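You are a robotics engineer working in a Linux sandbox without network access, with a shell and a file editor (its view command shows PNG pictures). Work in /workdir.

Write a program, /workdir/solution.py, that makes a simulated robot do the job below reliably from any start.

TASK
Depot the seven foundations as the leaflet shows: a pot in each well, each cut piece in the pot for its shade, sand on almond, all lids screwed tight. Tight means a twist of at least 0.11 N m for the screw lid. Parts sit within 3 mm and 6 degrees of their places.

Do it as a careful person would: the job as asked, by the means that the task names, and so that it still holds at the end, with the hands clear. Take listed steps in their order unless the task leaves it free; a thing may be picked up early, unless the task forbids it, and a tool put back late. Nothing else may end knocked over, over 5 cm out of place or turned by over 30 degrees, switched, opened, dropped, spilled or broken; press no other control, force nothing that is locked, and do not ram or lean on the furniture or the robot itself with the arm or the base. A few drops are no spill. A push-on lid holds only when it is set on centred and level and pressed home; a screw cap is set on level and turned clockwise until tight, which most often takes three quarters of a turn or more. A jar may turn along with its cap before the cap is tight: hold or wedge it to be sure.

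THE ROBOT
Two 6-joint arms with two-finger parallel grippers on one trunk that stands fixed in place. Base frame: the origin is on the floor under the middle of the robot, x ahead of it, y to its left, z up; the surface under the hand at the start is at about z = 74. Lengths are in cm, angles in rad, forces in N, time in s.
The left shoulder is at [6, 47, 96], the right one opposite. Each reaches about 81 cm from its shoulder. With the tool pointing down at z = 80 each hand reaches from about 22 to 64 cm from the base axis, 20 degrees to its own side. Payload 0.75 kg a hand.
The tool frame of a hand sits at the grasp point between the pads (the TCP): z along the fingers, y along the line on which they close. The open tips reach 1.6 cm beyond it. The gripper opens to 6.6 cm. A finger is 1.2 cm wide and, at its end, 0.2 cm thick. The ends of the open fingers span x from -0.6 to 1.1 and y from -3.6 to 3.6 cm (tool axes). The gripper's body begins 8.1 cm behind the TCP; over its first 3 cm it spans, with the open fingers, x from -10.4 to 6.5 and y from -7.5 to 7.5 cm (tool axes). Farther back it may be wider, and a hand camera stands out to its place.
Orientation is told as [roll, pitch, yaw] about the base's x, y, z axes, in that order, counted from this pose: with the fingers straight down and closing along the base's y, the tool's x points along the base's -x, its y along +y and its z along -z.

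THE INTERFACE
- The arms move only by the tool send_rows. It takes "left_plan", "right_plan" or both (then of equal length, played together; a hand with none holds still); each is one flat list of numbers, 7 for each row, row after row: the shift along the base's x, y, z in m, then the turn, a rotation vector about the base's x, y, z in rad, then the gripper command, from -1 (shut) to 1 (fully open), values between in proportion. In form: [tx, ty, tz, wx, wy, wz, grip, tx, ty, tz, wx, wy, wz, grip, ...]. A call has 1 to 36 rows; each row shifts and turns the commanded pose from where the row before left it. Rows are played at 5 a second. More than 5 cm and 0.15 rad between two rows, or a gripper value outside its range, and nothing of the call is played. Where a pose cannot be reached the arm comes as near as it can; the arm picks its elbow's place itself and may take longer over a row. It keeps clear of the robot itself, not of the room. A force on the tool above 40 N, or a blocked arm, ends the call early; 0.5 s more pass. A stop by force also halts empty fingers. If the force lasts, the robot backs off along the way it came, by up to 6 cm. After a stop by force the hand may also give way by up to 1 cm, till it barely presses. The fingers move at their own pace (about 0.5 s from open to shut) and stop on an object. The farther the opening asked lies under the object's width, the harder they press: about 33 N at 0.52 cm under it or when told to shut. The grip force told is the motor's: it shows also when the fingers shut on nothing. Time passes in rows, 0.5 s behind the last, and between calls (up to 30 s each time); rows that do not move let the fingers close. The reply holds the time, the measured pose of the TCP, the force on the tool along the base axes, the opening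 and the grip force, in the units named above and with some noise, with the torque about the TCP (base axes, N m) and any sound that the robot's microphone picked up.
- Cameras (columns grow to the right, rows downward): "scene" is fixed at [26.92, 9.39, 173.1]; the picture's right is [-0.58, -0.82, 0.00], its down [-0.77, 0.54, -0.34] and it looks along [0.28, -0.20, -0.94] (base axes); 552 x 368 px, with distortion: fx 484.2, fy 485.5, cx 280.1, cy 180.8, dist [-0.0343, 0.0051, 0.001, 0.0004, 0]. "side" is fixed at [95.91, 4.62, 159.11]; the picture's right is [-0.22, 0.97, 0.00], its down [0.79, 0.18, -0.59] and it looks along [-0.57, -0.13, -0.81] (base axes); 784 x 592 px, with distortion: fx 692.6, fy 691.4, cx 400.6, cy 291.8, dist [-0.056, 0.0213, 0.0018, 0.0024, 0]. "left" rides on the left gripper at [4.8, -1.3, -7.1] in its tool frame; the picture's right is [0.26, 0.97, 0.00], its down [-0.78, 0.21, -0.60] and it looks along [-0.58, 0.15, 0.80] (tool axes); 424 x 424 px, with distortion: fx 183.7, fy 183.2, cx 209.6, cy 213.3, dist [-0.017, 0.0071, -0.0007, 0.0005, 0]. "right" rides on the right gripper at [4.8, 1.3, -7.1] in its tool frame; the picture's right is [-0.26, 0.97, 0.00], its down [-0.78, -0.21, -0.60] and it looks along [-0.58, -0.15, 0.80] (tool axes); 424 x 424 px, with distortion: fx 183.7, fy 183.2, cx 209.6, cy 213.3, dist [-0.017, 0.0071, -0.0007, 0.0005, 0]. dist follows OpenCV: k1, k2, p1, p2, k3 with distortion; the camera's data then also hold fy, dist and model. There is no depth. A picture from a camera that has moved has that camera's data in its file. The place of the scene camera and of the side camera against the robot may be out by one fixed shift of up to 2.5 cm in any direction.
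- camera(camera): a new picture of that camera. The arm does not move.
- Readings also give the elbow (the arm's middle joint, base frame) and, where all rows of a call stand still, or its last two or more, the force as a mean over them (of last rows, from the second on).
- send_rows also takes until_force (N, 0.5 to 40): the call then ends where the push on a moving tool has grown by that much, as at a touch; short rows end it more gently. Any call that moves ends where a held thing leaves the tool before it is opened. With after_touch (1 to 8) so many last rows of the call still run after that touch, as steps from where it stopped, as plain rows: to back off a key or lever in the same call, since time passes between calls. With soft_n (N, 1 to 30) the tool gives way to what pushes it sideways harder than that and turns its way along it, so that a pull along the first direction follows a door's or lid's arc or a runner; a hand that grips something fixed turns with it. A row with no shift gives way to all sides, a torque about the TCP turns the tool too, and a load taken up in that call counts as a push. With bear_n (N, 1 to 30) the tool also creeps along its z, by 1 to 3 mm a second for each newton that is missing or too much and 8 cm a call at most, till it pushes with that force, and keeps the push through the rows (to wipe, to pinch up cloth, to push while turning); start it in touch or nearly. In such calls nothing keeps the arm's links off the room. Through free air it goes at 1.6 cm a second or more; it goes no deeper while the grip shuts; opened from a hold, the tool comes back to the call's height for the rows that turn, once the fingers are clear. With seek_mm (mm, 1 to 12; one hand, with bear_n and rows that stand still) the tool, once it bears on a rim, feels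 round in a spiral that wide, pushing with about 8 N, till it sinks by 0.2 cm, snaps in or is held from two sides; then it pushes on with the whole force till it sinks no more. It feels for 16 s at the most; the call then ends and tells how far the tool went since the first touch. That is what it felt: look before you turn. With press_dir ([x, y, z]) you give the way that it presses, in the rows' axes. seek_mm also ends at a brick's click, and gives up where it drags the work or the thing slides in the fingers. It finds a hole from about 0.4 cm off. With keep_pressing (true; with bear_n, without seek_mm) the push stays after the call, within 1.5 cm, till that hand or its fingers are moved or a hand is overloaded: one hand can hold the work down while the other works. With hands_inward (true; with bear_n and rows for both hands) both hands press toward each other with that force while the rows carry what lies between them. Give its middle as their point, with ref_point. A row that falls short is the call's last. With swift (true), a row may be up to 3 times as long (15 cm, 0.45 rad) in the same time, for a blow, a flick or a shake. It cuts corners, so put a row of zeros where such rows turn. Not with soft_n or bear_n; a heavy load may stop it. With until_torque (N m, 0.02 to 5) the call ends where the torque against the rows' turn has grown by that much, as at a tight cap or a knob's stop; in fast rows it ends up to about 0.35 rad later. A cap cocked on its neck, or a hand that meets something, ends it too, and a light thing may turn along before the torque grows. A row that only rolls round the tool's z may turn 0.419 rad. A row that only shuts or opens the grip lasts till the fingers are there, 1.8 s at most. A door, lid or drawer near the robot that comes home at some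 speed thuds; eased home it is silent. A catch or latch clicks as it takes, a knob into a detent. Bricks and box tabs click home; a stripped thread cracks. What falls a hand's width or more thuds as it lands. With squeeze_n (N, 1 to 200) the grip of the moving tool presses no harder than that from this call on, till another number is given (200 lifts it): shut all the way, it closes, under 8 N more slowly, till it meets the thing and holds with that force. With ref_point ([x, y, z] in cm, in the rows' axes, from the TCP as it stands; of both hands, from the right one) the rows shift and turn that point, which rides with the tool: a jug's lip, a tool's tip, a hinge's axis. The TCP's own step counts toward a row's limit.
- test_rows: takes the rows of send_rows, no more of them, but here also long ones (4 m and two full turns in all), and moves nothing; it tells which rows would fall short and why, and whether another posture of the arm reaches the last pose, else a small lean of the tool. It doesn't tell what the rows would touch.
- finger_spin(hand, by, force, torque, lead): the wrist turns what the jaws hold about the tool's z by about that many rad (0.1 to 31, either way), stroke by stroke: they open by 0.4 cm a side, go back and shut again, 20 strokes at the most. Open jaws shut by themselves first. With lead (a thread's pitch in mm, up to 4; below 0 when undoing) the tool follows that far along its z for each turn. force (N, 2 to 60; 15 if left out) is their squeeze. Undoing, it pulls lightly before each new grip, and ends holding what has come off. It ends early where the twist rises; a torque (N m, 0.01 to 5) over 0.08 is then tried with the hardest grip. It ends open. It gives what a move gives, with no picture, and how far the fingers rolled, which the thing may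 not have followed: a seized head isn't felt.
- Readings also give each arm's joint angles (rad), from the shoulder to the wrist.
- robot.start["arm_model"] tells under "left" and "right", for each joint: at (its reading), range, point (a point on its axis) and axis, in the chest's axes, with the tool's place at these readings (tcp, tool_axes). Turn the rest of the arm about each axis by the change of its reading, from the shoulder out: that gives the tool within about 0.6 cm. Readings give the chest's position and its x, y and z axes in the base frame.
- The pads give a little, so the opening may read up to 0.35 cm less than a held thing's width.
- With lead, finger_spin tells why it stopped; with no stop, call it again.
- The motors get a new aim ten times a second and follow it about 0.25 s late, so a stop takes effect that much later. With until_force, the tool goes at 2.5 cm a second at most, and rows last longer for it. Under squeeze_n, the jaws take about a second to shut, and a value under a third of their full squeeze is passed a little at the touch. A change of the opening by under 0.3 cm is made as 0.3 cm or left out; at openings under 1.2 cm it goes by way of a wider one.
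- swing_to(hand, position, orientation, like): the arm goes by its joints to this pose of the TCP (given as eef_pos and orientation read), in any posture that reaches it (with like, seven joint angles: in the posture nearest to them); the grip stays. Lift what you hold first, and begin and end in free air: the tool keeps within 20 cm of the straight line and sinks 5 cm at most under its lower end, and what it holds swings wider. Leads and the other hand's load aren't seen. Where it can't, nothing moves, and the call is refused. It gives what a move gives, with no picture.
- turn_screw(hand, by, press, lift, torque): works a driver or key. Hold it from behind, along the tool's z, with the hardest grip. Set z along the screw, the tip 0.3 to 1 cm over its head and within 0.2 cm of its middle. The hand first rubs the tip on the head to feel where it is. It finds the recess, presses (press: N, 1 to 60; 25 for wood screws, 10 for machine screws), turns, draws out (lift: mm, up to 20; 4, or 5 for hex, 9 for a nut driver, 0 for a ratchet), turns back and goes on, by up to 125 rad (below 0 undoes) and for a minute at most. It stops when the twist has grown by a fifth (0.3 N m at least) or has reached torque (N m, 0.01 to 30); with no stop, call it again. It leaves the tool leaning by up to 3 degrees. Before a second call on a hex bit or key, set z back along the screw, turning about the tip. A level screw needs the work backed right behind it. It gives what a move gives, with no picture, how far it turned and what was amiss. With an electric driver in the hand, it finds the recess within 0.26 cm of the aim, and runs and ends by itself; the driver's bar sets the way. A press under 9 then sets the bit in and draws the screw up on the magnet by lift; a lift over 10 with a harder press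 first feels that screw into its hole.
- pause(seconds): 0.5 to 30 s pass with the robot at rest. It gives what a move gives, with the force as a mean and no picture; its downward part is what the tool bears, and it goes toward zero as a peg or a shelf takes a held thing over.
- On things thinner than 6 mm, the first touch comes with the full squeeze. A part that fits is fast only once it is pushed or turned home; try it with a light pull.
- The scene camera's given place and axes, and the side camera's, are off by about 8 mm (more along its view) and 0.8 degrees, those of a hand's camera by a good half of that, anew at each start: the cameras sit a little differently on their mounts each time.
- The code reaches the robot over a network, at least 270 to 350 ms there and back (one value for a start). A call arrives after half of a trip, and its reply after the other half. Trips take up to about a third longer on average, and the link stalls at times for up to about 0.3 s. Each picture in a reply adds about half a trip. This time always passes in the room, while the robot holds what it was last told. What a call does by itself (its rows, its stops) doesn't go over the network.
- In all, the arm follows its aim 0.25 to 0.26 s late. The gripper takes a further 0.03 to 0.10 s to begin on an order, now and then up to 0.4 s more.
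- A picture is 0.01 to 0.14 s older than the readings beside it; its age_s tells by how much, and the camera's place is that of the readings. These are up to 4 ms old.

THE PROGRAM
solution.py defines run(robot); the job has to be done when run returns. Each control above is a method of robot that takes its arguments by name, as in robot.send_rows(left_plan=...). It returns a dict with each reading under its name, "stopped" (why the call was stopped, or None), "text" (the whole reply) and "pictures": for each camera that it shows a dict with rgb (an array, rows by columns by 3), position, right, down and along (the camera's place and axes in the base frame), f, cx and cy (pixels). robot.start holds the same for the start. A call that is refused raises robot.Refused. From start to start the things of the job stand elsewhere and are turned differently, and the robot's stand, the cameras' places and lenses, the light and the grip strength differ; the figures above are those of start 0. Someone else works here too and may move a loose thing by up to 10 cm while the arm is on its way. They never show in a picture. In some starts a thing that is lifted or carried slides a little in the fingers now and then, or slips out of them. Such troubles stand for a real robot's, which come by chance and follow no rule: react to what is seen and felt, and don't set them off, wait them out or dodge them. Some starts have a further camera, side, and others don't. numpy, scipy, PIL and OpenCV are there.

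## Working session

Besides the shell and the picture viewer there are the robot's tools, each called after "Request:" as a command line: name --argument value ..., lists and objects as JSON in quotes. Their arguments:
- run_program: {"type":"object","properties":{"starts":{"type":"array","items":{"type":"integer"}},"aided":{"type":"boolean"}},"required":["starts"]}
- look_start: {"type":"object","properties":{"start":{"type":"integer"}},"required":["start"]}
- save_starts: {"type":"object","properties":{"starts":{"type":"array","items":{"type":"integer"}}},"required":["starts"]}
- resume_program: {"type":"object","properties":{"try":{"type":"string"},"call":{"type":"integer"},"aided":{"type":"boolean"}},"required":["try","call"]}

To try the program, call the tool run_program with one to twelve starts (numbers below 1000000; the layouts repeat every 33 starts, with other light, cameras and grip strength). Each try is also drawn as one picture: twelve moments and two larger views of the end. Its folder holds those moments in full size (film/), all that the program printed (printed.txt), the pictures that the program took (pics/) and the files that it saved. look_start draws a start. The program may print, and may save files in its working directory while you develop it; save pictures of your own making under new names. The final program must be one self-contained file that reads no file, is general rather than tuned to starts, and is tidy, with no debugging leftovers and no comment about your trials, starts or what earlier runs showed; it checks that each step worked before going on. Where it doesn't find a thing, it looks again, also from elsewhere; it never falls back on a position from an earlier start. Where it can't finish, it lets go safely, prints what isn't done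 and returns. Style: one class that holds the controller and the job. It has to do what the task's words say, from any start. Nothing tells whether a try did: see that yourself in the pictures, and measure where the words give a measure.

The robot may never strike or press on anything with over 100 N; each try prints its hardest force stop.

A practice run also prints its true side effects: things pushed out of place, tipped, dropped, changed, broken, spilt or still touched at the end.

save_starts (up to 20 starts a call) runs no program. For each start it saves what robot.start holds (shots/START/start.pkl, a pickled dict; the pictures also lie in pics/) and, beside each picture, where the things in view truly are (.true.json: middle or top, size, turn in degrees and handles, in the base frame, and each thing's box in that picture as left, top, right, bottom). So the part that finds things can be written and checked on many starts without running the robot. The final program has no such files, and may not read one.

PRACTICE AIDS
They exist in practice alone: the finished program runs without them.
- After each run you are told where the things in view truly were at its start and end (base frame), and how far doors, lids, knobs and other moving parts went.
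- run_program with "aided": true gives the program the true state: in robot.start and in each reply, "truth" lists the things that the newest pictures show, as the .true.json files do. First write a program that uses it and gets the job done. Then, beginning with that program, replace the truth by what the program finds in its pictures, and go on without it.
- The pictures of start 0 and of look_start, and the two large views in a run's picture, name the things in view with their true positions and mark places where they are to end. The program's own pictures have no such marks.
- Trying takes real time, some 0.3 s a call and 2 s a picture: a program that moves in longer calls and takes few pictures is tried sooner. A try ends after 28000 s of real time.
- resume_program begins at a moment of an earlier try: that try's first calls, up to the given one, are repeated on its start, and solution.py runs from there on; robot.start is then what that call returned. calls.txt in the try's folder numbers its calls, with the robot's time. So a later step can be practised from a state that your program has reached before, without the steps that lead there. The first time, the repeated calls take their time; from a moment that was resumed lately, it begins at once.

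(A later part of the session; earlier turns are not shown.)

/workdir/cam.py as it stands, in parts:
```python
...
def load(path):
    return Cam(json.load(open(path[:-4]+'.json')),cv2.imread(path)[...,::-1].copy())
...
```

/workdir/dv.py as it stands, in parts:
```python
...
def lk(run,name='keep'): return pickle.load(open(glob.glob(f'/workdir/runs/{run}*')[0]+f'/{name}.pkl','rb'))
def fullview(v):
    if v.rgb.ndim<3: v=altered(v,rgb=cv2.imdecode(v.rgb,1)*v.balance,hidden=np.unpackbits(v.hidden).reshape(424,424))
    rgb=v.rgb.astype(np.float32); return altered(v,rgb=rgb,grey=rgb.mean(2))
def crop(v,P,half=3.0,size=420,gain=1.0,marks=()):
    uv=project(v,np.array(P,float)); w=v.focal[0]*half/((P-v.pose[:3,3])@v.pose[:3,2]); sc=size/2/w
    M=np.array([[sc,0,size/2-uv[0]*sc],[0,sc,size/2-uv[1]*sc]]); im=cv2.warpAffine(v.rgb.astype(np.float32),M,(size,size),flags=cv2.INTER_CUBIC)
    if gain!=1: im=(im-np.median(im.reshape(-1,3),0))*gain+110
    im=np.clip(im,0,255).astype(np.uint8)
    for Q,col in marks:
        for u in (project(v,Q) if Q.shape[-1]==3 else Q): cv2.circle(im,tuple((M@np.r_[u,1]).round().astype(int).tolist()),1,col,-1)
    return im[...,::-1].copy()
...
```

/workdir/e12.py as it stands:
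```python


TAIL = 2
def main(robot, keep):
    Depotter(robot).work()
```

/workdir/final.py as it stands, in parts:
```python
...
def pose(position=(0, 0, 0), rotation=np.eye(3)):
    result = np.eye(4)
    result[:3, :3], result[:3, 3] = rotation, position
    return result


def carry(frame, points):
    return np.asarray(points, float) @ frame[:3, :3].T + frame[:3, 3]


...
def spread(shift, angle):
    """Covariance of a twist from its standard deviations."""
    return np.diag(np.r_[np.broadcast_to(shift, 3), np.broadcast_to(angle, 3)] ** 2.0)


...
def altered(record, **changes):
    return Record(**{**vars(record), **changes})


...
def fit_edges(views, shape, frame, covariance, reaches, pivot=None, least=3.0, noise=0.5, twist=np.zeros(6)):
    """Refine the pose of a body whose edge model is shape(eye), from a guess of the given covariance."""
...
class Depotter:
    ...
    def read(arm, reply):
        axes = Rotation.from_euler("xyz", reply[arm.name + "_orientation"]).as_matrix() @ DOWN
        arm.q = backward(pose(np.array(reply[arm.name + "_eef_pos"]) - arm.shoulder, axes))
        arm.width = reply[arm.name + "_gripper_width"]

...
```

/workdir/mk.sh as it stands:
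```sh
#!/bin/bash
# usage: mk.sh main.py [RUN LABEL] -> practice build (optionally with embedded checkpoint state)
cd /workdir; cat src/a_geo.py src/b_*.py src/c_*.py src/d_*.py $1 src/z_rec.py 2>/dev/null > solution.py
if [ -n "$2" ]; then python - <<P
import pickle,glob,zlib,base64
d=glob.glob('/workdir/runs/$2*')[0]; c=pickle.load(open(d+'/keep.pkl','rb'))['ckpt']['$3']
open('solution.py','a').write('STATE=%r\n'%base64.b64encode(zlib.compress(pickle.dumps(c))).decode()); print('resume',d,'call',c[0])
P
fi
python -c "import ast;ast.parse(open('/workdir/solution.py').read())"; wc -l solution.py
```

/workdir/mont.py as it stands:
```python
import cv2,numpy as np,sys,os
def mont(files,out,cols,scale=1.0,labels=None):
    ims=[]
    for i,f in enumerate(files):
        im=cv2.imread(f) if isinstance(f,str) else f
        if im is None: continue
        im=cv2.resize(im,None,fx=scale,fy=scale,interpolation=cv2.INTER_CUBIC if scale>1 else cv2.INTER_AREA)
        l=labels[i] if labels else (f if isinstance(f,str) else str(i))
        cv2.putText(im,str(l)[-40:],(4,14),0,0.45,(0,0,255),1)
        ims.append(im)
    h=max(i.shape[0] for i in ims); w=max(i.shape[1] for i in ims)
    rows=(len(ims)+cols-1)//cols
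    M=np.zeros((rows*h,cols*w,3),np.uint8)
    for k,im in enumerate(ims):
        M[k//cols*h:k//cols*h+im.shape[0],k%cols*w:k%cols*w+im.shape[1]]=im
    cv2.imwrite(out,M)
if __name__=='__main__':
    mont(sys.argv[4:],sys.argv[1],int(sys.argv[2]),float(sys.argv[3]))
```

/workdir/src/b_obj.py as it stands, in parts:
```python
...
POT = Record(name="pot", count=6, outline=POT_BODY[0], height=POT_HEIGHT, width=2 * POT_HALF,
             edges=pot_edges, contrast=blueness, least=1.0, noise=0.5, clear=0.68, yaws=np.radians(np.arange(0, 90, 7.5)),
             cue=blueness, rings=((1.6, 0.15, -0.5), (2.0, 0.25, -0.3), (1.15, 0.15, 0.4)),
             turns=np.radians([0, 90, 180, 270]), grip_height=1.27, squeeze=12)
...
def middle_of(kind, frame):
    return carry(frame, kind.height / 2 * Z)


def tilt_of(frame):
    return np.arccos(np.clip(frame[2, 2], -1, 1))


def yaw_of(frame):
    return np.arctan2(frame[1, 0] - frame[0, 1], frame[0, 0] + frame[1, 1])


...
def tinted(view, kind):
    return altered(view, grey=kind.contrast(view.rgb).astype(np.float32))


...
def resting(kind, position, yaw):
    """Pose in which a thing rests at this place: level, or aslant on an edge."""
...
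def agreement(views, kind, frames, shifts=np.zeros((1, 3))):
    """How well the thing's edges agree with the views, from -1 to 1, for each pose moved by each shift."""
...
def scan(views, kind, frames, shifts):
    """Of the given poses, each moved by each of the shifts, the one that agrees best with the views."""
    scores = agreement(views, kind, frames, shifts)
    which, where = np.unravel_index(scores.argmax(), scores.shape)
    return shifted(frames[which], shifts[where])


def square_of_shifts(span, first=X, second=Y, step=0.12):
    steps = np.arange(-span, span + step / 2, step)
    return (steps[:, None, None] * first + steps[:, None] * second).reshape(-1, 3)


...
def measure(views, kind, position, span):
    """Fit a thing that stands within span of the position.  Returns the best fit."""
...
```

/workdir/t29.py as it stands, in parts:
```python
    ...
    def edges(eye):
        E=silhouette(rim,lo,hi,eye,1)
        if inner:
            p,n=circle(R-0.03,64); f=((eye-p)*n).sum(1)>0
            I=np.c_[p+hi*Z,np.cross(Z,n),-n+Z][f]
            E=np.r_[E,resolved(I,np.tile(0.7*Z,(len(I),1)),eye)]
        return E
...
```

```bash
cd /workdir; cat > chk.py <<'P'
import ast,sys,re,collections
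src=open('final.py').read(); t=ast.parse(src)
names=collections.Counter(re.findall(r'[A-Za-z_]\w*',src))
for n in ast.walk(t):
    if isinstance(n,(ast.FunctionDef,ast.ClassDef)) and names[n.name]<2: print('unused def',n.name)
for n in t.body:
    if isinstance(n,ast.Assign):
        for x in ast.walk(n.targets[0]):
            if isinstance(x,ast.Name) and names[x.id]<2: print('unused const',x.id)
for f in ast.walk(t):
    if isinstance(f,ast.FunctionDef):
        st={x.id for x in ast.walk(f) if isinstance(x,ast.Name) and isinstance(x.ctx,ast.Store)}|{a.arg for a in f.args.args}
        ld={x.id for x in ast.walk(f) if isinstance(x,ast.Name) and isinstance(x.ctx,ast.Load)}
        if st-ld-{'_'}: print(f.name,'unused',st-ld-{'_'})
import builtins
glob={x.id for n in t.body if isinstance(n,ast.Assign) for x in ast.walk(n) if isinstance(x,ast.Name) and isinstance(x.ctx,ast.Store)}|{n.name for n in t.body if isinstance(n,(ast.FunctionDef,ast.ClassDef))}|{(a.asname or a.name) for n in t.body if isinstance(n,(ast.Import,ast.ImportFrom)) for a in n.names}|set(dir(builtins))
tops=[n for n in t.body if isinstance(n,ast.FunctionDef)]+[m for n in t.body if isinstance(n,ast.ClassDef) for m in n.body if isinstance(m,ast.FunctionDef)]
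for f in tops:
    st={x.id for x in ast.walk(f) if isinstance(x,ast.Name) and isinstance(x.ctx,ast.Store)}|{x.arg for x in ast.walk(f) if isinstance(x,ast.arg)}|{x.name for x in ast.walk(f) if isinstance(x,(ast.FunctionDef,ast.ExceptHandler))}
    ld={x.id for x in ast.walk(f) if isinstance(x,ast.Name) and isinstance(x.ctx,ast.Load)}
    if ld-st-glob: print(f.name,'undefined',ld-st-glob)
meths={m.name for n in t.body if isinstance(n,ast.ClassDef) for m in n.body if isinstance(m,(ast.FunctionDef,ast.ClassDef))}
sa=[x for x in ast.walk(t) if isinstance(x,ast.Attribute) and isinstance(x.value,ast.Name) and x.value.id=='self']
print('self attrs undefined',{x.attr for x in sa}-meths-{x.attr for x in sa if isinstance(x.ctx,ast.Store)})
print('robot attrs',set(re.findall(r'robot\.(\w+)',src)))
kw={k.arg for c in ast.walk(t) if isinstance(c,ast.Call) and isinstance(c.func,ast.Name) and c.func.id in('Record','altered') for k in c.keywords}
at={x.attr for x in ast.walk(t) if isinstance(x,ast.Attribute) and isinstance(x.ctx,ast.Load)}
print('fields never read',kw-at)
P
python chk.py; ls runs | tail -5; ls runs/$(ls runs | tail -1); df -h /workdir | tail -1; nproc
```

```text
unused def run
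unused def __init__
agreement unused {'count', 'score'}
load_points unused {'self'}
within_reach unused {'self'}
find_lid unused {'self'}
find_under unused {'self'}
lid_grip unused {'self'}
undone unused {'self'}
self attrs undefined set()
robot attrs {'camera', 'Refused', 'start', 'send_rows'}
fields never read {None}
036_start154
037_start149
038_start155
039_start155
040_start155
calls.txt
film
film.png
keep.pkl
log.pkl
out.txt
pics
printed.txt
solution.py
/dev/vda        252G  7.7G   74G  10% /
2
```

```bash
cd /workdir; d=runs/035_start149; ls runs | grep 035; d=runs/$(ls runs | grep 035 | head -1); head -c 1500 $d/calls.txt; echo; ls $d/pics | head -5; ls $d/pics | wc -l; cat $d/printed.txt | head; tail -3 $d/calls.txt | cut -c1-300
```

```text
035_start149
035_start152
035_start154
035_start155
035_start156
035_start164
1 0.2 s camera
2 5.3 s send_rows
3 8.0 s send_rows
4 8.3 s camera
5 11.9 s send_rows
6 12.3 s camera
7 16.3 s send_rows
8 16.6 s camera
9 19.2 s send_rows
10 19.5 s camera
11 24.9 s send_rows
12 25.3 s camera
13 28.3 s send_rows
14 28.6 s camera
15 31.0 s send_rows
16 31.3 s camera
17 34.9 s send_rows
18 35.3 s camera
19 41.7 s send_rows
20 46.4 s send_rows
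21 46.7 s camera
22 50.2 s send_rows
23 50.6 s camera
24 54.8 s send_rows
25 55.1 s camera
26 57.7 s send_rows
27 58.0 s camera
28 63.2 s send_rows
29 63.5 s camera
30 66.5 s send_rows
31 66.9 s camera
32 69.2 s send_rows
33 69.7 s camera
34 73.3 s send_rows
35 73.7 s camera
36 87.8 s send_rows
37 88.2 s camera
38 92.0 s send_rows
39 92.4 s camera
40 96.2 s send_rows
41 96.5 s camera
42 100.5 s send_rows
43 100.8 s camera
44 107.8 s send_rows
45 108.1 s camera
46 111.7 s send_rows
47 113.7 s send_rows
48 115.3 s send_rows
49 115.7 s camera
50 120.3 s send_rows
51 120.7 s camera
52 122.3 s send_rows
53 123.7 s send_rows
54 125.5 s send_rows
55 127.1 s send_rows
56 131.8 s send_rows
57 133.8 s send_rows
58 135.3 s send_rows
59 135.6 s camera
60 137.6 s send_rows
61 138.0 s camera
62 143.9 s send_rows
63 144.3 s camera
64 147.2 s send_rows
65 149.6 s send_rows
66 151.3 s send_rows
67 151.6 s camera
68 158.3 s send_rows
69 158.6 s camera
70 160.2 s send_rows
71 162.1 s send_rows
72 163.7 s send_rows
73 168.4 s send_rows
74 169.8 s send_rows
75 170.9 s send_rows
76 171.2 s camera
77 173.2 s send_rows
78 173.5 s camera
79 180.2 
000_left.json
000_left.png
000_right.json
000_right.png
000_scene.json
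534
All seven pieces are in their pots and all lids are tight.

1424 2433.7 s send_rows
1425 2434.0 s camera
1426 2438.7 s send_rows
```

```bash
cd /workdir; ./mk.sh e12.py
```

```text
1904 solution.py
```

Request:
run_program --starts '[190,191,192,193,195,196]' --aided true

```text
start 190: the program ran to its end; ended at 2205 s after 1234 calls; force stops 0; side effects: none; picture: runs/041_start190/film.png
truly, at the start (base frame, cm): square pot middle [62.7, 22.9, 75.2], turned -175.0 degrees; square pot middle [55.2, 25.0, 75.2], turned 109.0 degrees; square pot middle [36.6, 21.4, 75.2], turned -90.0 degrees; square pot middle [30.8, -4.7, 75.6], turned -66.0 degrees; square pot middle [41.7, 12.4, 76.0], turned 132.0 degrees; square pot middle [38.1, -3.5, 76.0], turned 133.0 degrees; cut cocoa piece middle [57.6, 4.5, 81.6], turned -90.0 degrees; cut chestnut piece middle [57.6, -0.5, 81.5], turned -90.0 degrees; cut amber piece middle [57.6, -5.5, 81.5], turned -90.0 degrees; cut toffee piece middle [57.6, -10.5, 81.5], turned -90.0 degrees; cut honey piece middle [57.6, -15.5, 81.5], turned -90.0 degrees; cut almond piece middle [57.6, -20.5, 81.5], turned -90.0 degrees; cut sand piece middle [57.6, -25.5, 81.5], turned -90.0 degrees; screw lid middle [33.7, -43.0, 74.5], turned 163.0 degrees; screw lid middle [50.0, -34.8, 75.3], turned -90.0 degrees; screw lid middle [43.2, -34.8, 75.3], turned -90.0 degrees
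truly, at the end (base frame, cm): square pot middle [48.0, -1.0, 76.4], turned 88.0 degrees; square pot middle [48.0, 5.3, 76.4], turned -90.0 degrees; square pot middle [48.0, -7.3, 76.4], turned 178.0 degrees; square pot middle [47.9, -26.2, 76.4], turned 178.0 degrees; square pot middle [48.0, -13.6, 76.4], turned 88.0 degrees; square pot middle [47.9, -19.9, 76.4], turned 89.0 degrees; cut cocoa piece middle [47.9, 5.3, 76.2], turned -67.0 degrees; cut chestnut piece middle [48.0, -1.0, 76.2], turned -64.0 degrees; cut amber piece middle [48.1, -7.3, 76.2], turned -82.0 degrees; cut toffee piece middle [47.9, -13.5, 76.2], turned -112.0 degrees; cut honey piece middle [47.8, -19.9, 76.2], turned 179.0 degrees; cut almond piece middle [47.9, -26.2, 76.2], turned 129.0 degrees; cut sand piece middle [47.9, -26.3, 77.1], turned 158.0 degrees; screw lid middle [47.9, -26.2, 77.5], turned -119.0 degrees; screw lid middle [48.0, -13.6, 77.5], turned 148.0 degrees; screw lid middle [48.0, -7.3, 77.5], turned 99.0 degrees
All seven pieces are in their pots and all lids are tight.

start 191: the program ran to its end; ended at 2049 s after 1177 calls; force stops 0; side effects: none; picture: runs/041_start191/film.png
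truly, at the start (base frame, cm): square pot middle [46.4, 17.0, 76.0], turned -91.0 degrees; square pot middle [33.8, 30.8, 75.2], turned -74.0 degrees; square pot middle [33.7, 6.0, 76.0], turned 1.0 degrees; square pot middle [53.1, 27.5, 75.2], turned -120.0 degrees; square pot middle [46.2, 28.4, 75.2], turned -172.0 degrees; square pot middle [29.8, -29.9, 75.2], turned 88.0 degrees; cut cocoa piece middle [57.6, 9.5, 81.6], turned -90.0 degrees; cut chestnut piece middle [57.6, 4.5, 81.5], turned -90.0 degrees; cut amber piece middle [57.6, -0.5, 81.5], turned -90.0 degrees; cut toffee piece middle [57.6, -5.5, 81.5], turned -90.0 degrees; cut honey piece middle [57.6, -10.5, 81.5], turned -90.0 degrees; cut almond piece middle [57.6, -15.5, 81.5], turned -90.0 degrees; cut sand piece middle [57.6, -20.5, 81.5], turned -90.0 degrees; screw lid middle [49.1, -37.2, 74.5], turned -8.0 degrees; screw lid middle [50.0, -29.8, 75.3], turned -90.0 degrees; screw lid middle [43.2, -29.8, 75.3], turned -90.0 degrees
truly, at the end (base frame, cm): square pot middle [48.0, -8.6, 76.4], turned 179.0 degrees; square pot middle [48.0, 10.3, 76.4], turned 178.0 degrees; square pot middle [47.9, -14.9, 76.4], turned -91.0 degrees; square pot middle [48.0, -2.3, 76.4], turned 178.0 degrees; square pot middle [48.0, 4.0, 76.4], turned 88.0 degrees; square pot middle [47.9, -21.2, 76.4], turned 88.0 degrees; cut cocoa piece middle [48.0, 10.4, 76.2], turned -72.0 degrees; cut chestnut piece middle [48.0, 3.9, 76.2], turned -133.0 degrees; cut amber piece middle [48.0, -2.3, 76.2], turned -113.0 degrees; cut toffee piece middle [48.0, -8.6, 76.2], turned -112.0 degrees; cut honey piece middle [47.9, -15.0, 76.2], turned 11.0 degrees; cut almond piece middle [48.0, -21.2, 76.2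], turned 7.0 degrees; cut sand piece middle [47.9, -21.3, 77.1], turned 37.0 degrees; screw lid middle [47.9, -14.9, 77.5], turned -106.0 degrees; screw lid middle [48.0, 4.0, 77.5], turned 177.0 degrees; screw lid middle [48.0, -2.3, 77.5], turned 97.0 degrees
All seven pieces are in their pots and all lids are tight.

start 192: the program ran to its end; ended at 2349 s after 1403 calls; force stops 0; side effects: none; picture: runs/041_start192/film.png
truly, at the start (base frame, cm): square pot middle [49.4, 17.0, 76.0], turned 105.0 degrees; square pot middle [43.2, 24.0, 75.6], turned 89.0 degrees; square pot middle [65.2, 25.9, 75.2], turned -124.0 degrees; square pot middle [49.1, 29.0, 75.2], turned -5.0 degrees; square pot middle [29.5, 15.6, 75.2], turned 67.0 degrees; square pot middle [33.4, -8.1, 76.0], turned -144.0 degrees; cut cocoa piece middle [57.6, 9.5, 81.6], turned -90.0 degrees; cut chestnut piece middle [57.6, 4.5, 81.5], turned -90.0 degrees; cut amber piece middle [57.6, -0.5, 81.5], turned -90.0 degrees; cut toffee piece middle [57.6, -5.5, 81.5], turned -90.0 degrees; cut honey piece middle [57.6, -10.5, 81.5], turned -90.0 degrees; cut almond piece middle [57.6, -15.5, 81.5], turned -90.0 degrees; cut sand piece middle [57.6, -20.5, 81.5], turned -90.0 degrees; screw lid middle [57.5, -32.8, 75.3], turned 96.0 degrees; screw lid middle [50.0, -29.8, 75.3], turned -90.0 degrees; screw lid middle [43.2, -29.8, 75.3], turned -90.0 degrees
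truly, at the end (base frame, cm): square pot middle [48.0, -8.6, 76.4], turned -2.0 degrees; square pot middle [48.0, -2.3, 76.4], turned 89.0 degrees; square pot middle [48.0, 4.0, 76.4], turned 179.0 degrees; square pot middle [48.0, 10.3, 76.4], turned -1.0 degrees; square pot middle [48.0, -14.9, 76.4], turned -92.0 degrees; square pot middle [48.0, -21.2, 76.4], turned 178.0 degrees; cut cocoa piece middle [48.0, 10.4, 76.2], turned -91.0 degrees; cut chestnut piece middle [48.0, 4.1, 76.2], turned -132.0 degrees; cut amber piece middle [47.8, -2.3, 76.2], turned -64.0 degrees; cut toffee piece middle [47.8, -8.4, 76.2], turned -54.0 degrees; cut honey piece middle [47.9, -15.0, 76.2], turned -112.0 degrees; cut almond piece middle [48.0, -21.1, 76.2], turned 28.0 degrees; cut sand piece middle [48.1, -21.1, 77.1], turned 8.0 degrees; screw lid middle [48.0, -14.9, 77.5], turned 24.0 degrees; screw lid middle [48.0, -2.3, 77.5], turned -171.0 degrees; screw lid middle [48.0, -8.6, 77.5], turned -20.0 degrees
All seven pieces are in their pots and all lids are tight.

start 193: the program ran to its end; ended at 1986 s after 1121 calls; force stops 0; side effects: none; picture: runs/041_start193/film.png
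truly, at the start (base frame, cm): square pot middle [37.5, -9.8, 76.0], turned 158.0 degrees; square pot middle [41.6, 23.4, 75.2], turned -1.0 degrees; square pot middle [61.6, 18.0, 75.7], turned 30.0 degrees; square pot middle [32.1, 18.6, 75.7], turned -80.0 degrees; square pot middle [30.1, 11.9, 75.2], turned -80.0 degrees; square pot middle [30.6, -6.2, 75.6], turned -48.0 degrees; cut cocoa piece middle [57.6, 4.5, 81.6], turned -90.0 degrees; cut chestnut piece middle [57.6, -0.5, 81.5], turned -90.0 degrees; cut amber piece middle [57.6, -5.5, 81.5], turned -90.0 degrees; cut toffee piece middle [57.6, -10.5, 81.5], turned -90.0 degrees; cut honey piece middle [57.6, -15.5, 81.5], turned -90.0 degrees; cut almond piece middle [57.6, -20.5, 81.5], turned -90.0 degrees; cut sand piece middle [57.6, -25.5, 81.5], turned -90.0 degrees; screw lid middle [38.8, -43.7, 74.5], turned 14.0 degrees; screw lid middle [50.0, -33.6, 75.3], turned 0.0 degrees; screw lid middle [43.2, -34.8, 75.3], turned -90.0 degrees
truly, at the end (base frame, cm): square pot middle [47.9, -26.3, 76.4], turned 88.0 degrees; square pot middle [41.6, 23.4, 75.2], turned -1.0 degrees; square pot middle [48.0, -7.4, 76.4], turned -2.0 degrees; square pot middle [48.0, 5.3, 76.4], turned 88.0 degrees; square pot middle [47.9, -13.7, 76.4], turned -92.0 degrees; square pot middle [47.9, -19.9, 76.4], turned -92.0 degrees; cut cocoa piece middle [48.0, 5.4, 76.2], turned -71.0 degrees; cut chestnut piece middle [57.6, -0.5, 81.5], turned -90.0 degrees; cut amber piece middle [47.9, -7.4, 76.2], turned -82.0 degrees; cut toffee piece middle [47.9, -13.6, 76.2], turned -112.0 degrees; cut honey piece middle [47.9, -20.0, 76.2], turned 178.0 degrees; cut sand piece middle [47.8, -26.3, 77.1],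 turned 169.0 degrees; screw lid middle [38.8, -43.7, 74.5], turned 14.0 degrees; screw lid middle [48.0, -7.4, 77.5], turned -112.0 degrees; screw lid middle [47.9, -13.7, 77.5], turned 100.0 degrees; screw lid middle [47.9, -26.3, 77.5], turned -90.0 degrees
Not done - chestnut well: pot, chestnut piece, lid, tightening

start 195: the program ran to its end; ended at 2021 s after 1220 calls; force stops 0; side effects: none; picture: runs/041_start195/film.png
truly, at the start (base frame, cm): square pot middle [66.1, 26.9, 75.2], turned -103.0 degrees; square pot middle [49.4, 23.6, 75.7], turned -129.0 degrees; square pot middle [36.7, -8.4, 76.0], turned -155.0 degrees; square pot middle [30.1, 7.5, 75.2], turned -69.0 degrees; square pot middle [31.2, 1.3, 75.6], turned 108.0 degrees; square pot middle [35.2, 18.8, 76.0], turned -153.0 degrees; cut cocoa piece middle [57.6, 9.5, 81.6], turned -90.0 degrees; cut chestnut piece middle [57.6, 4.5, 81.5], turned -90.0 degrees; cut amber piece middle [57.6, -0.5, 81.5], turned -90.0 degrees; cut toffee piece middle [57.6, -5.5, 81.5], turned -90.0 degrees; cut honey piece middle [57.6, -10.5, 81.5], turned -90.0 degrees; cut almond piece middle [57.6, -15.5, 81.5], turned -90.0 degrees; cut sand piece middle [57.6, -20.5, 81.5], turned -90.0 degrees; screw lid middle [43.1, -41.5, 74.5], turned 133.0 degrees; screw lid middle [50.0, -29.8, 75.3], turned -90.0 degrees; screw lid middle [43.2, -29.8, 75.3], turned -90.0 degrees
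truly, at the end (base frame, cm): square pot middle [48.0, 10.2, 76.4], turned -92.0 degrees; square pot middle [48.0, 4.0, 76.4], turned 178.0 degrees; square pot middle [47.9, -21.3, 76.4], turned 178.0 degrees; square pot middle [47.9, -8.7, 76.4], turned -92.0 degrees; square pot middle [47.9, -15.0, 76.4], turned -2.0 degrees; square pot middle [48.0, -2.4, 76.4], turned -91.0 degrees; cut cocoa piece middle [48.0, 10.3, 76.2], turned -93.0 degrees; cut chestnut piece middle [48.0, 4.0, 76.2], turned -133.0 degrees; cut amber piece middle [47.9, -2.4, 76.2], turned -81.0 degrees; cut toffee piece middle [48.0, -8.7, 76.2], turned -92.0 degrees; cut honey piece middle [47.9, -15.0, 76.2], turned -162.0 degrees; cut almond piece middle [47.9, -21.2, 76.2], turned -2.0 degrees; cut sand piece middle [47.8, -21.3, 77.1], turned 8.0 degrees; screw lid middle [47.9, -21.3, 77.5], turned 92.0 degrees; screw lid middle [48.0, 4.0, 77.5], turned 180.0 degrees; screw lid middle [48.0, -2.4, 77.5], turned 128.0 degrees
All seven pieces are in their pots and all lids are tight.

start 196: the program ran to its end; ended at 2161 s after 1281 calls; force stops 0; side effects: none; picture: runs/041_start196/film.png
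truly, at the start (base frame, cm): square pot middle [28.9, 9.3, 75.2], turned -97.0 degrees; square pot middle [35.3, -7.0, 76.0], turned -29.0 degrees; square pot middle [54.9, 27.2, 75.2], turned -87.0 degrees; square pot middle [47.6, 20.7, 76.0], turned -131.0 degrees; square pot middle [33.9, 28.3, 75.2], turned -154.0 degrees; square pot middle [29.4, -19.0, 75.2], turned -158.0 degrees; cut cocoa piece middle [57.6, 9.5, 81.6], turned -90.0 degrees; cut chestnut piece middle [57.6, 4.5, 81.5], turned -90.0 degrees; cut amber piece middle [57.6, -0.5, 81.5], turned -90.0 degrees; cut toffee piece middle [57.6, -5.5, 81.5], turned -90.0 degrees; cut honey piece middle [57.6, -10.5, 81.5], turned -90.0 degrees; cut almond piece middle [57.6, -15.5, 81.5], turned -90.0 degrees; cut sand piece middle [57.6, -20.5, 81.5], turned -90.0 degrees; screw lid middle [37.7, -22.9, 75.3], turned -177.0 degrees; screw lid middle [50.0, -29.8, 75.3], turned -90.0 degrees; screw lid middle [43.2, -29.8, 75.3], turned -90.0 degrees
truly, at the end (base frame, cm): square pot middle [48.0, -8.6, 76.4], turned 178.0 degrees; square pot middle [48.0, -14.9, 76.4], turned -92.0 degrees; square pot middle [48.0, 4.0, 76.4], turned 178.0 degrees; square pot middle [48.0, -2.3, 76.4], turned 179.0 degrees; square pot middle [48.0, 10.3, 76.4], turned 89.0 degrees; square pot middle [47.9, -21.2, 76.4], turned 178.0 degrees; cut cocoa piece middle [48.0, 10.4, 76.2], turned -70.0 degrees; cut chestnut piece middle [48.1, 3.9, 76.2], turned -123.0 degrees; cut amber piece middle [47.8, -2.3, 76.2], turned -77.0 degrees; cut toffee piece middle [47.9, -8.7, 76.2], turned -94.0 degrees; cut honey piece middle [47.9, -15.0, 76.2], turned -161.0 degrees; cut almond piece middle [48.0, -21.3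, 76.2], turned -1.0 degrees; cut sand piece middle [47.9, -21.2, 77.1], turned 9.0 degrees; screw lid middle [48.0, 4.0, 77.5], turned 170.0 degrees; screw lid middle [48.0, -8.6, 77.5], turned 159.0 degrees; screw lid middle [48.0, -2.3, 77.5], turned 133.0 degrees
All seven pieces are in their pots and all lids are tight.
```

```bash
cd /workdir; grep -n -v -E '^\s+(hold|[0-9]\.[0-9]+:|under|lid |release|let go)' runs/041_start193/out.txt | sed -n 1,75p | cut -c1-170; for s in 190 191 192 193 195 196; do echo $s $(grep -c -E 'REDO' runs/041_start$s/out.txt) $(grep -E -o 'LOST|NO GRIP|replan|relay|STOPPED|SHORT|SOUND|search|slid ' runs/041_start$s/out.txt | sort | uniq -c | tr '\n' ' '); done
```

```text
1:fixture scene 0.96 580
2:left fingers 110 0.98 | 294 0.95; 307 0.94; 405 0.94; 412 0.9; 161 0.91; 71 0.99; 95 0.92; 302 0.98
3:right fingers 112 1.0 | 253 0.95; 317 0.95; 352 0.91; 305 0.81; 93 0.7; 46 0.63; 117 0.83; 331 0.97
4:found pot [-10.5   0.7  74.8] 0 3.19
5:found pot [-17.1   4.3  74.4] 12 2.6
6:found pot [-17.9  22.4  74.1] 0 2.45
7:found pot [-6.4 34.  74.1] 0 2.4
8:found pot [-15.8  29.5  74.1] 0 2.17
9:found pot [13.5 28.4 74.5] 17 1.99
10:found lid [  0.3 -31.7  73.9] 0 3.16
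11:found lid [ -9.2 -33.1  74.1] 0 3.05
12:found lid [-18.2 -27.7  74. ] 0 2.98
13:found lid [ -4.8 -24.2  74.9] 0 2.54
14:found lid [-15.5  -5.7  74.7] 20 2.54
15:found lid [  2.  -23.   74.7] 0 2.26
16:== checkpoint ready 35
17:pick pot right 0 [-10.5   0.7  74.8] call 35
18:   sight 1.68 [-0.03  0.01 -0.02] 222
19:   grip 3.58 9.7 [ 0.    0.03 -0.05] 49.9
21:   inserted [ 0.08  0.04 -0.05  0.   -0.    0.  ]
23:   neck almond 1.44 64 [0.02 0.02]
24:pick pot right 0 [-17.1   4.3  74.4] call 53
25:   sight 1.59 [ 0.1   0.06 -0.03] 180
26:   grip 3.58 9.6 [-0.02 -0.19 -0.05] 46.6
28:   inserted [ 0.14  0.03 -0.04 -0.   -0.   -0.  ]
30:   neck honey 1.43 65 [0.05 0.02]
31:relay [-12.3  12.   74.8] 29.999999999999996 0.0
32:pick pot left 0 [-17.9  22.4  74.1] call 72
33:   sight 1.48 [-0.03 -0.02 -0.11] 199
34:   grip 3.58 10.2 [ 0.02 -0.05 -0.02] 42.6
38:pick pot right 6 [-12.2  12.1  74.8] call 85
39:   sight 1.66 [-0.03  0.06 -0.02] 134
40:   grip 3.56 9.7 [0.17 0.1  0.01] 55.9
42:   inserted [ 0.1   0.03 -0.08 -0.   -0.   -0.  ]
44:   neck toffee 1.42 63 [0.04 0.06]
45:relay [-12.3  12.   74.8] 42.0 0.0
46:pick pot left 30 [13.5 28.4 74.5] call 103
47:   sight 1.46 [-0.13 -0.31 -0.03] 35
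48:   grip 3.58 9.8 [-0.05  0.11 -0.13] 58.3
52:pick pot right 6 [-12.1  12.   74.8] call 117
53:   sight 1.62 [ 0.04  0.11 -0.03] 19
54:   grip 3.58 10.2 [-0.07 -0.02 -0.08] 56.0
56:   inserted [ 0.09 -0.06 -0.07  0.   -0.    0.  ]
58:   neck amber 1.46 68 [-0.05 -0.07]
59:pick pot left 21 [-15.8  29.5  74.1] call 138
60:   sight 0.53 [ 0.04 -0.06 -0.07] 9
61:LOST pot  [-15.69  29.41  80.64] 6.47 call 142
62:search pot left [-15.82  29.5   74.07]
63:   neck cocoa 0.49 49 [-0.03  0.02]
64:   neck chestnut 0.33 35 [-0.03  0.03]
65:found pot [-15.8  28.9  74.5] 15 2.65
66:pick pot left 21 [-15.8  28.9  74.5] call 153
67:   sight 0.63 [-0.21  0.45 -0.07] 14
68:LOST pot  [-16.21  29.62  80.86] 6.47 call 156
69:search pot left [-15.77  28.88  74.46]
70:   neck cocoa 0.49 47 [-0.02 -0.03]
71:   neck chestnut 0.39 38 [-0.07  0.02]
72:found pot [-15.8  28.9  74.5] 15 2.58
73:pick pot left 21 [-15.8  28.9  74.5] call 166
74:   sight 0.59 [-0.22  0.49 -0.06] 15
75:LOST pot  [-16.12  29.44  80.92] 6.47 call 169
76:search pot left [-15.77  28.89  74.46]
77:   neck cocoa 0.4 42 [ 0.   -0.01]
78:   neck chestnut 0.4 41 [-0.13 -0.04]
79:found pot [-15.8  28.9  74.5] 16 2.61
80:pick pot left 21 [-15.8  28.9  74.5] call 179
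81:   sight 0.64 [-0.03  0.07  0.01] 14
82:LOST pot  [-16.12  29.56  80.9 ] 6.47 call 182
83:search pot left [-15.76  28.87  74.47]
84:   neck cocoa 0.41 37 [-0.04  0.02]
85:   neck chestnut 0.47 45 [-0.12  0.01]
86:found pot [-15.8  28.9  74.5] 15 2.58
87:pick pot left 21 [-15.8  28.9  74.5] call 192
88:   sight 0.67 [-0.22  0.53 -0.04] 14
89:LOST pot  [-16.    29.44  80.89] 6.47 call 195
190 0 1 LOST 3 relay 1 search 5 slid
191 1 1 LOST 1 relay 1 search 4 slid
192 1 3 relay 6 slid
193 0 6 LOST 3 relay 6 search 2 slid
195 0 2 LOST 1 STOPPED 2 relay 1 replan 2 search 1 slid
196 1 2 LOST 1 STOPPED 1 replan 2 search 6 slid
```

View /workdir/runs/041_start193/film.png

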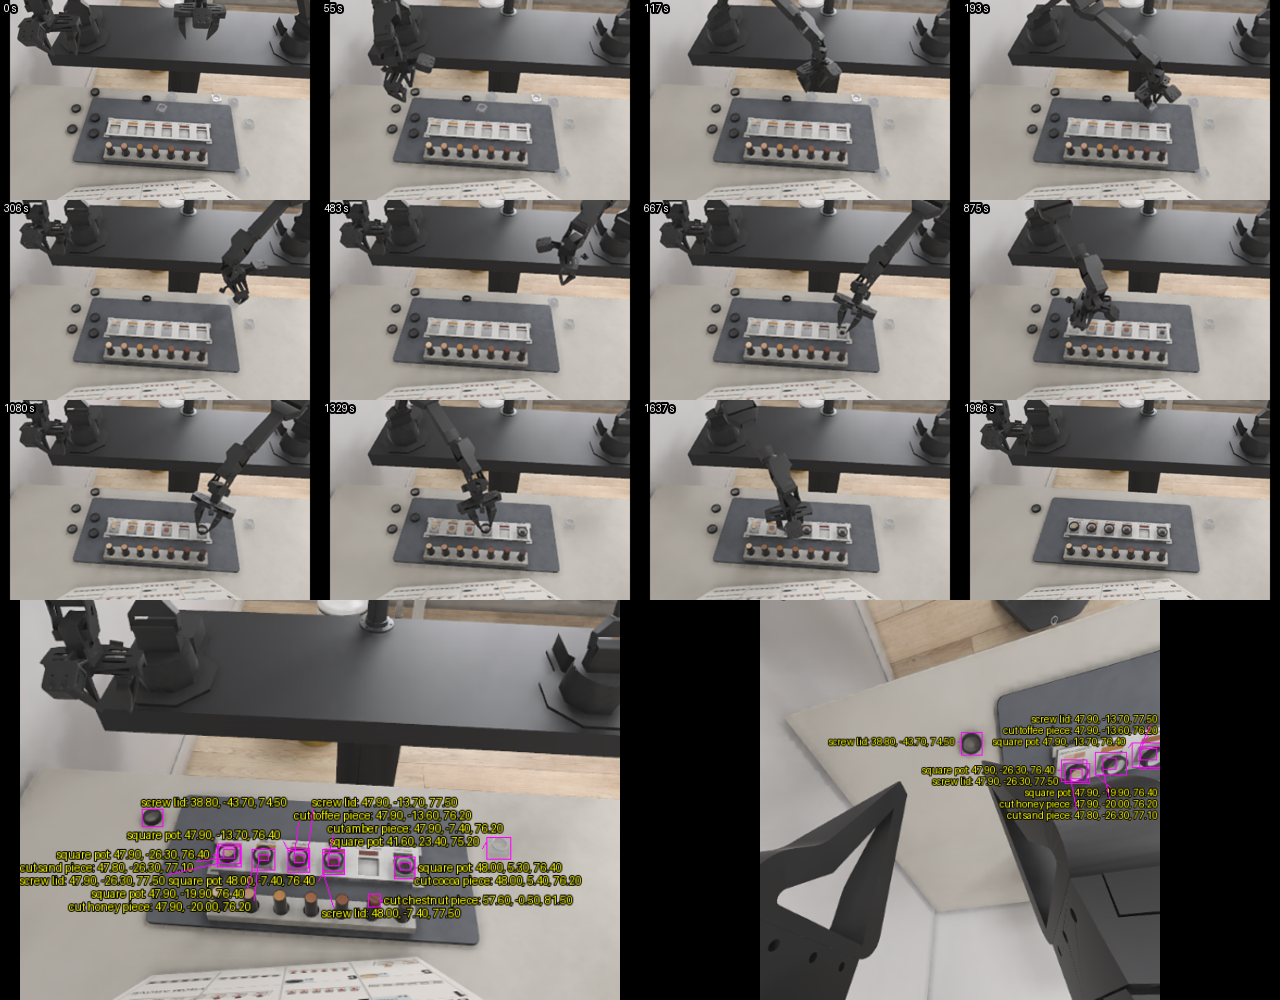

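```bash
cd /workdir; sed -n 90,112p runs/041_start193/out.txt | cut -c1-150; cat t74.py; cat dv.py; python - <<'P'
import pickle
from dv import *
k=pickle.load(open('runs/041_start193/keep.pkl','rb'))
print([(n[0],n[4]) for n in k['notes'] if 135<n[4]<225])
print([t for t in k['truth'] if 'pot' in t['name']])
P
```

```text
search pot left [-15.76  28.89  74.46]
   neck cocoa 0.43 40 [-0.05 -0.02]
   neck chestnut 0.36 34 [-0.03  0.01]
found pot [-15.8  28.9  74.4] 16 2.56
pick pot left 21 [-15.8  28.9  74.4] call 205
   sight 0.66 [-0.03  0.13  0.  ] 15
LOST pot  [-16.01  29.59  80.87] 6.47 call 208
search pot left [-15.76  28.87  74.44]
   neck cocoa 0.38 36 [-0.01 -0.06]
   neck chestnut 0.39 37 [-0.03  0.06]
found pot [-15.8  28.9  74.5] 15 2.54
pick pot left 21 [-15.8  28.9  74.5] call 218
   sight 0.75 [-0.2   0.53 -0.06] 15
   grip 3.56 9.8 [ 0.04  0.08 -0.03] 40.0
   hold 0.62 [-0.1   0.02  0.25]
   inserted [ 0.05 -0.2   0.43 -0.01 -0.   -0.  ]
   hold 0.87 [-0.    0.39 -0.19]
   let go [ 0.01 -0.03  0.01 -0.   -0.   -0.  ] 4.26 0.1
pick pot left 9 [-8.7  8.9 74.8] call 242
   sight 1.69 [-0.02  0.41  0.01] 214
   grip 3.58 9.7 [-0.04  0.08  0.02] 55.9
   hold 1.61 [ 0.01 -0.09  0.01]
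   inserted [ 0.08 -0.06 -0.04 -0.   -0.    0.  ]
from dv import *
ims=[]
for a in sys.argv[1:]:
    run,l,n=a.split(':'); K=lk(run)
    c=min((x for x in K['notes'] if x[0]==l),key=lambda x:abs(x[4]-int(n))); v=fullview(c[1]); T=c[3]; k={x.name:x for x in (POT,LID,*PIECES)}[c[2]]
    E=k.edges(carry(inv(T),v.pose[:3,3]))
    im=crop(v,T[:3,3]+0.5*Z,3.4,300,gain=float(os.environ.get('G',1)) if (os:=__import__('os')) else 1,marks=[(carry(T,E[::3,:3]),(0,255,0))]); cv2.putText(im,f'{run[-3:]} {l} {c[4]}',(4,14),0,.5,(0,255,255),1); ims.append(im)
cv2.imwrite('v/a.png',np.vstack([np.hstack((ims+[0*ims[0]]*3)[i:i+4]) for i in range(0,len(ims),4)]))
import pickle,time,sys,glob
exec(open('/workdir/src/a_geo.py').read())
for _f in sorted(glob.glob('/workdir/src/[bcd]_*.py')): _src=globals().get('_src','')+open(_f).read()
exec(_src)
from mont import mont
from tr import truth
np.set_printoptions(precision=2,suppress=True,linewidth=220)
def lk(run,name='keep'): return pickle.load(open(glob.glob(f'/workdir/runs/{run}*')[0]+f'/{name}.pkl','rb'))
def fullview(v):
    if v.rgb.ndim<3: v=altered(v,rgb=cv2.imdecode(v.rgb,1)*v.balance,hidden=np.unpackbits(v.hidden).reshape(424,424))
    rgb=v.rgb.astype(np.float32); return altered(v,rgb=rgb,grey=rgb.mean(2))
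def crop(v,P,half=3.0,size=420,gain=1.0,marks=()):
    uv=project(v,np.array(P,float)); w=v.focal[0]*half/((P-v.pose[:3,3])@v.pose[:3,2]); sc=size/2/w
    M=np.array([[sc,0,size/2-uv[0]*sc],[0,sc,size/2-uv[1]*sc]]); im=cv2.warpAffine(v.rgb.astype(np.float32),M,(size,size),flags=cv2.INTER_CUBIC)
    if gain!=1: im=(im-np.median(im.reshape(-1,3),0))*gain+110
    im=np.clip(im,0,255).astype(np.uint8)
    for Q,col in marks:
        for u in (project(v,Q) if Q.shape[-1]==3 else Q): cv2.circle(im,tuple((M@np.r_[u,1]).round().astype(int).tolist()),1,col,-1)
    return im[...,::-1].copy()
def overlay(v,E,T=np.eye(4),sc=3,box=None,reach=2):
    im=cv2.resize(np.clip(v.rgb,0,255).astype(np.uint8),None,fx=sc,fy=sc,interpolation=cv2.INTER_CUBIC)
    pts,pix,nr,seen=edge_pixels(v,T,E); off,ok=find_steps(v.grey,pix,nr,reach,3)
    for u,n,o,k in zip(pix,nr,off,ok):
        a=tuple(((u+.5)*sc-.5).round().astype(int).tolist())
        cv2.circle(im,a,1,(0,255,0) if k else (255,0,0),-1)
        if k: cv2.line(im,a,tuple(((u+n*o*6+.5)*sc-.5).round().astype(int).tolist()),(255,0,255),1)
    if box: im=im[box[1]*sc:box[3]*sc,box[0]*sc:box[2]*sc]
    return im[...,::-1].copy()
NAMES=['cocoa','chestnut','amber','toffee','honey','almond','sand']
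def survey(s,run='012'):
    K=pickle.load(open(f'/workdir/runs/{run}_start{s}/keep.pkl','rb')); T=K['truth']
    org=np.mean([np.array(t['centre'])-(9.6,STICK_Y[NAMES.index(t['name'].split()[1])],0) for t in T if 'cut' in t['name']],0)*(1,1,0)
    for t in T: t['p']=np.array(t.get('centre',t.get('top')))-org
    K['org']=org; K['views']=[fullview(v) for v in K['left']+K['right']]
    return K
def state_of(run,label):
    import io
    KINDS={k.name:k for k in (POT,LID,*PIECES)}
    class U(pickle.Unpickler):
        def persistent_load(s,n): return KINDS[n]
    d=Depotter.__new__(Depotter); vars(d).update(U(io.BytesIO(lk(run)['ckpt'][label][1])).load()); return d
[('open', 136), ('placed', 138), ('sight', 142), ('tour', 147), ('tour', 149), ('tour', 151), ('tour', 153), ('sight', 156), ('tour', 160), ('tour', 162), ('tour', 164), ('tour', 166), ('sight', 169), ('tour', 173), ('tour', 175), ('tour', 177), ('tour', 179), ('sight', 182), ('tour', 186), ('tour', 188), ('tour', 190), ('tour', 192), ('sight', 195), ('tour', 199), ('tour', 201), ('tour', 203), ('tour', 205), ('sight', 208), ('tour', 212), ('tour', 214), ('tour', 216), ('tour', 218), ('sight', 221)]
[{'name': 'square pot', 'centre': [37.5, -9.8, 76.0], 'size': [3.6, 3.6, 2.4], 'yaw': 158.0, 'tilt': 0, 'foot_top_z': [74.8, 77.2]}, {'name': 'square pot', 'centre': [41.6, 23.4, 75.2], 'size': [3.6, 3.6, 2.4], 'yaw': -1.0, 'tilt': 0, 'foot_top_z': [74.0, 76.4]}, {'name': 'square pot', 'centre': [61.6, 18.0, 75.7], 'size': [3.6, 3.6, 2.4], 'yaw': 30.0, 'tilt': 21, 'foot_top_z': [74.0, 77.5]}, {'name': 'square pot', 'centre': [32.1, 18.6, 75.7], 'size': [3.6, 3.6, 2.4], 'yaw': -80.0, 'tilt': 18, 'foot_top_z': [74.0, 77.4]}, {'name': 'square pot', 'centre': [30.1, 11.9, 75.2], 'size': [3.6, 3.6, 2.4], 'yaw': -80.0, 'tilt':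 0, 'foot_top_z': [74.0, 76.4]}, {'name': 'square pot', 'centre': [30.6, -6.2, 75.6], 'size': [3.6, 3.6, 2.4], 'yaw': -48.0, 'tilt': 11, 'foot_top_z': [73.9, 77.3]}]
```

```bash
cd /workdir; cat > t125.py <<'P'
from dv import *
K=lk('041_start193'); ims=[]
for n in (142,156,182,221):
    c=[x for x in K['notes'] if x[0]=='sight' and x[4]==n][0]; v=fullview(c[1]); T=c[3]
    E=POT.edges(carry(inv(T),v.pose[:3,3]))
    ims.append(crop(v,T[:3,3]+1*Z,4.2,320))
    ims.append(crop(v,T[:3,3]+1*Z,4.2,320,marks=[(carry(T,E[::2,:3]),(0,255,0))]))
for n in (147,149,151,153):
    c=[x for x in K['notes'] if x[0]=='tour' and x[4]==n][0]; v=fullview(c[1]); ims.append(crop(v,np.array([-15.9,29.1,75.5]),4.2,320))
cv2.imwrite('v/a.png',np.vstack([np.hstack(ims[i:i+4]) for i in range(0,12,4)]))
P
python t125.py
```

```text
(no output)
```

View /workdir/v/a.png

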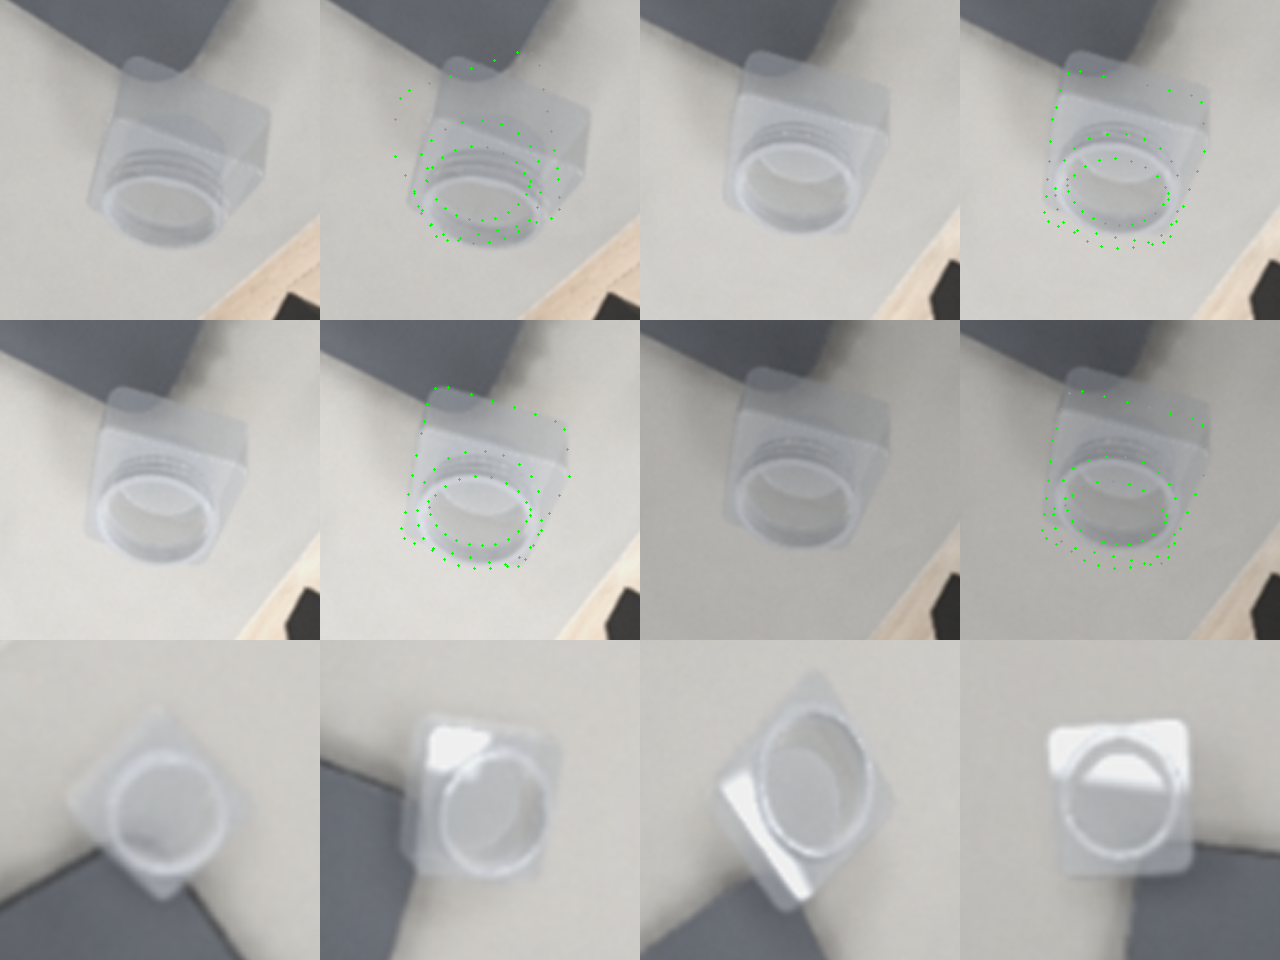

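```bash
cd /workdir; cat > t126.py <<'P'
from dv import *
K=lk('041_start193')
N=lambda l,n:[x for x in K['notes'] if x[0]==l and x[4]==n][0]
tour=[fullview(N('tour',n)[1]) for n in (147,149,151,153)]
f=measure(tour,POT,np.array([-15.8,28.9,74.5]),0.7); print('tour',f.score,f.pose[:3,3],f.pose[:3,2],np.degrees(yaw_of(f.pose)),middle_of(POT,f.pose))
def free(vs,T,lean,z=0.2):
    vs=[tinted(v,POT) for v in vs]; best=None
    for r in ((4,3,2,2,1.5,1.5),):
        g=fit_edges(vs,POT.edges,T,spread((0.3,0.3,z),(lean,lean,0.1)),r,middle_of(POT,T),POT.least,POT.noise)
        return altered(g,score=g.share+agreement(vs,POT,[g.pose])[0,0])
g=free(tour,f.pose,0.15); print('free',g.score,g.pose[:3,3],g.pose[:3,2],np.degrees(tilt_of(g.pose)),np.degrees(yaw_of(g.pose)),middle_of(POT,g.pose))
for n in (156,169,182,221):
    v=fullview(N('sight',n)[1])
    for T in (f.pose,g.pose):
        T=scan([tinted(v,POT)],POT,[T],square_of_shifts(0.8))
        h=free([v],T,0.15); print(n,round(h.score,2),middle_of(POT,h.pose),h.pose[:3,2],round(np.degrees(yaw_of(h.pose))))
for sh in (0*X,.25*X,-.25*X,.25*Y,-.25*Y): print(resting(POT,g.pose[:3,3]+sh,yaw_of(g.pose))[:3,2:].T.ravel())
P
python t126.py
```

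```text
tour 1.315336703287425 [-15.78  28.88  74.55] [-0.08  0.25  0.96] 8.989523651373434 [-15.87  29.18  75.72]
free 1.373314014971072 [-15.78  28.84  74.62] [-0.08  0.29  0.96] 17.252412954807397 9.158507048952105 [-15.88  29.19  75.78]
156 0.95 [-15.99  29.23  75.62] [-0.04  0.29  0.96] 10
156 0.94 [-15.99  29.22  75.63] [-0.04  0.29  0.95] 11
169 0.96 [-16.    29.23  75.62] [-0.03  0.29  0.96] 10
169 0.96 [-16.01  29.21  75.66] [-0.02  0.3   0.95] 11
182 0.98 [-15.98  29.17  75.61] [-0.03  0.3   0.95] 11
182 0.92 [-15.98  29.17  75.6 ] [-0.03  0.3   0.95] 11
221 0.9 [-15.96  29.19  75.62] [-0.02  0.29  0.96] 11
221 0.83 [-16.    29.55  75.94] [-0.04  0.26  0.96] 11
[ -0.11   0.18   0.98 -15.78  28.84  74.46]
[ -0.11   0.18   0.98 -15.53  28.84  74.47]
[ -0.13   0.14   0.98 -16.03  28.84  74.44]
[ -0.08   0.19   0.98 -15.78  29.09  74.43]
[ -0.14   0.16   0.98 -15.78  28.59  74.49]
```

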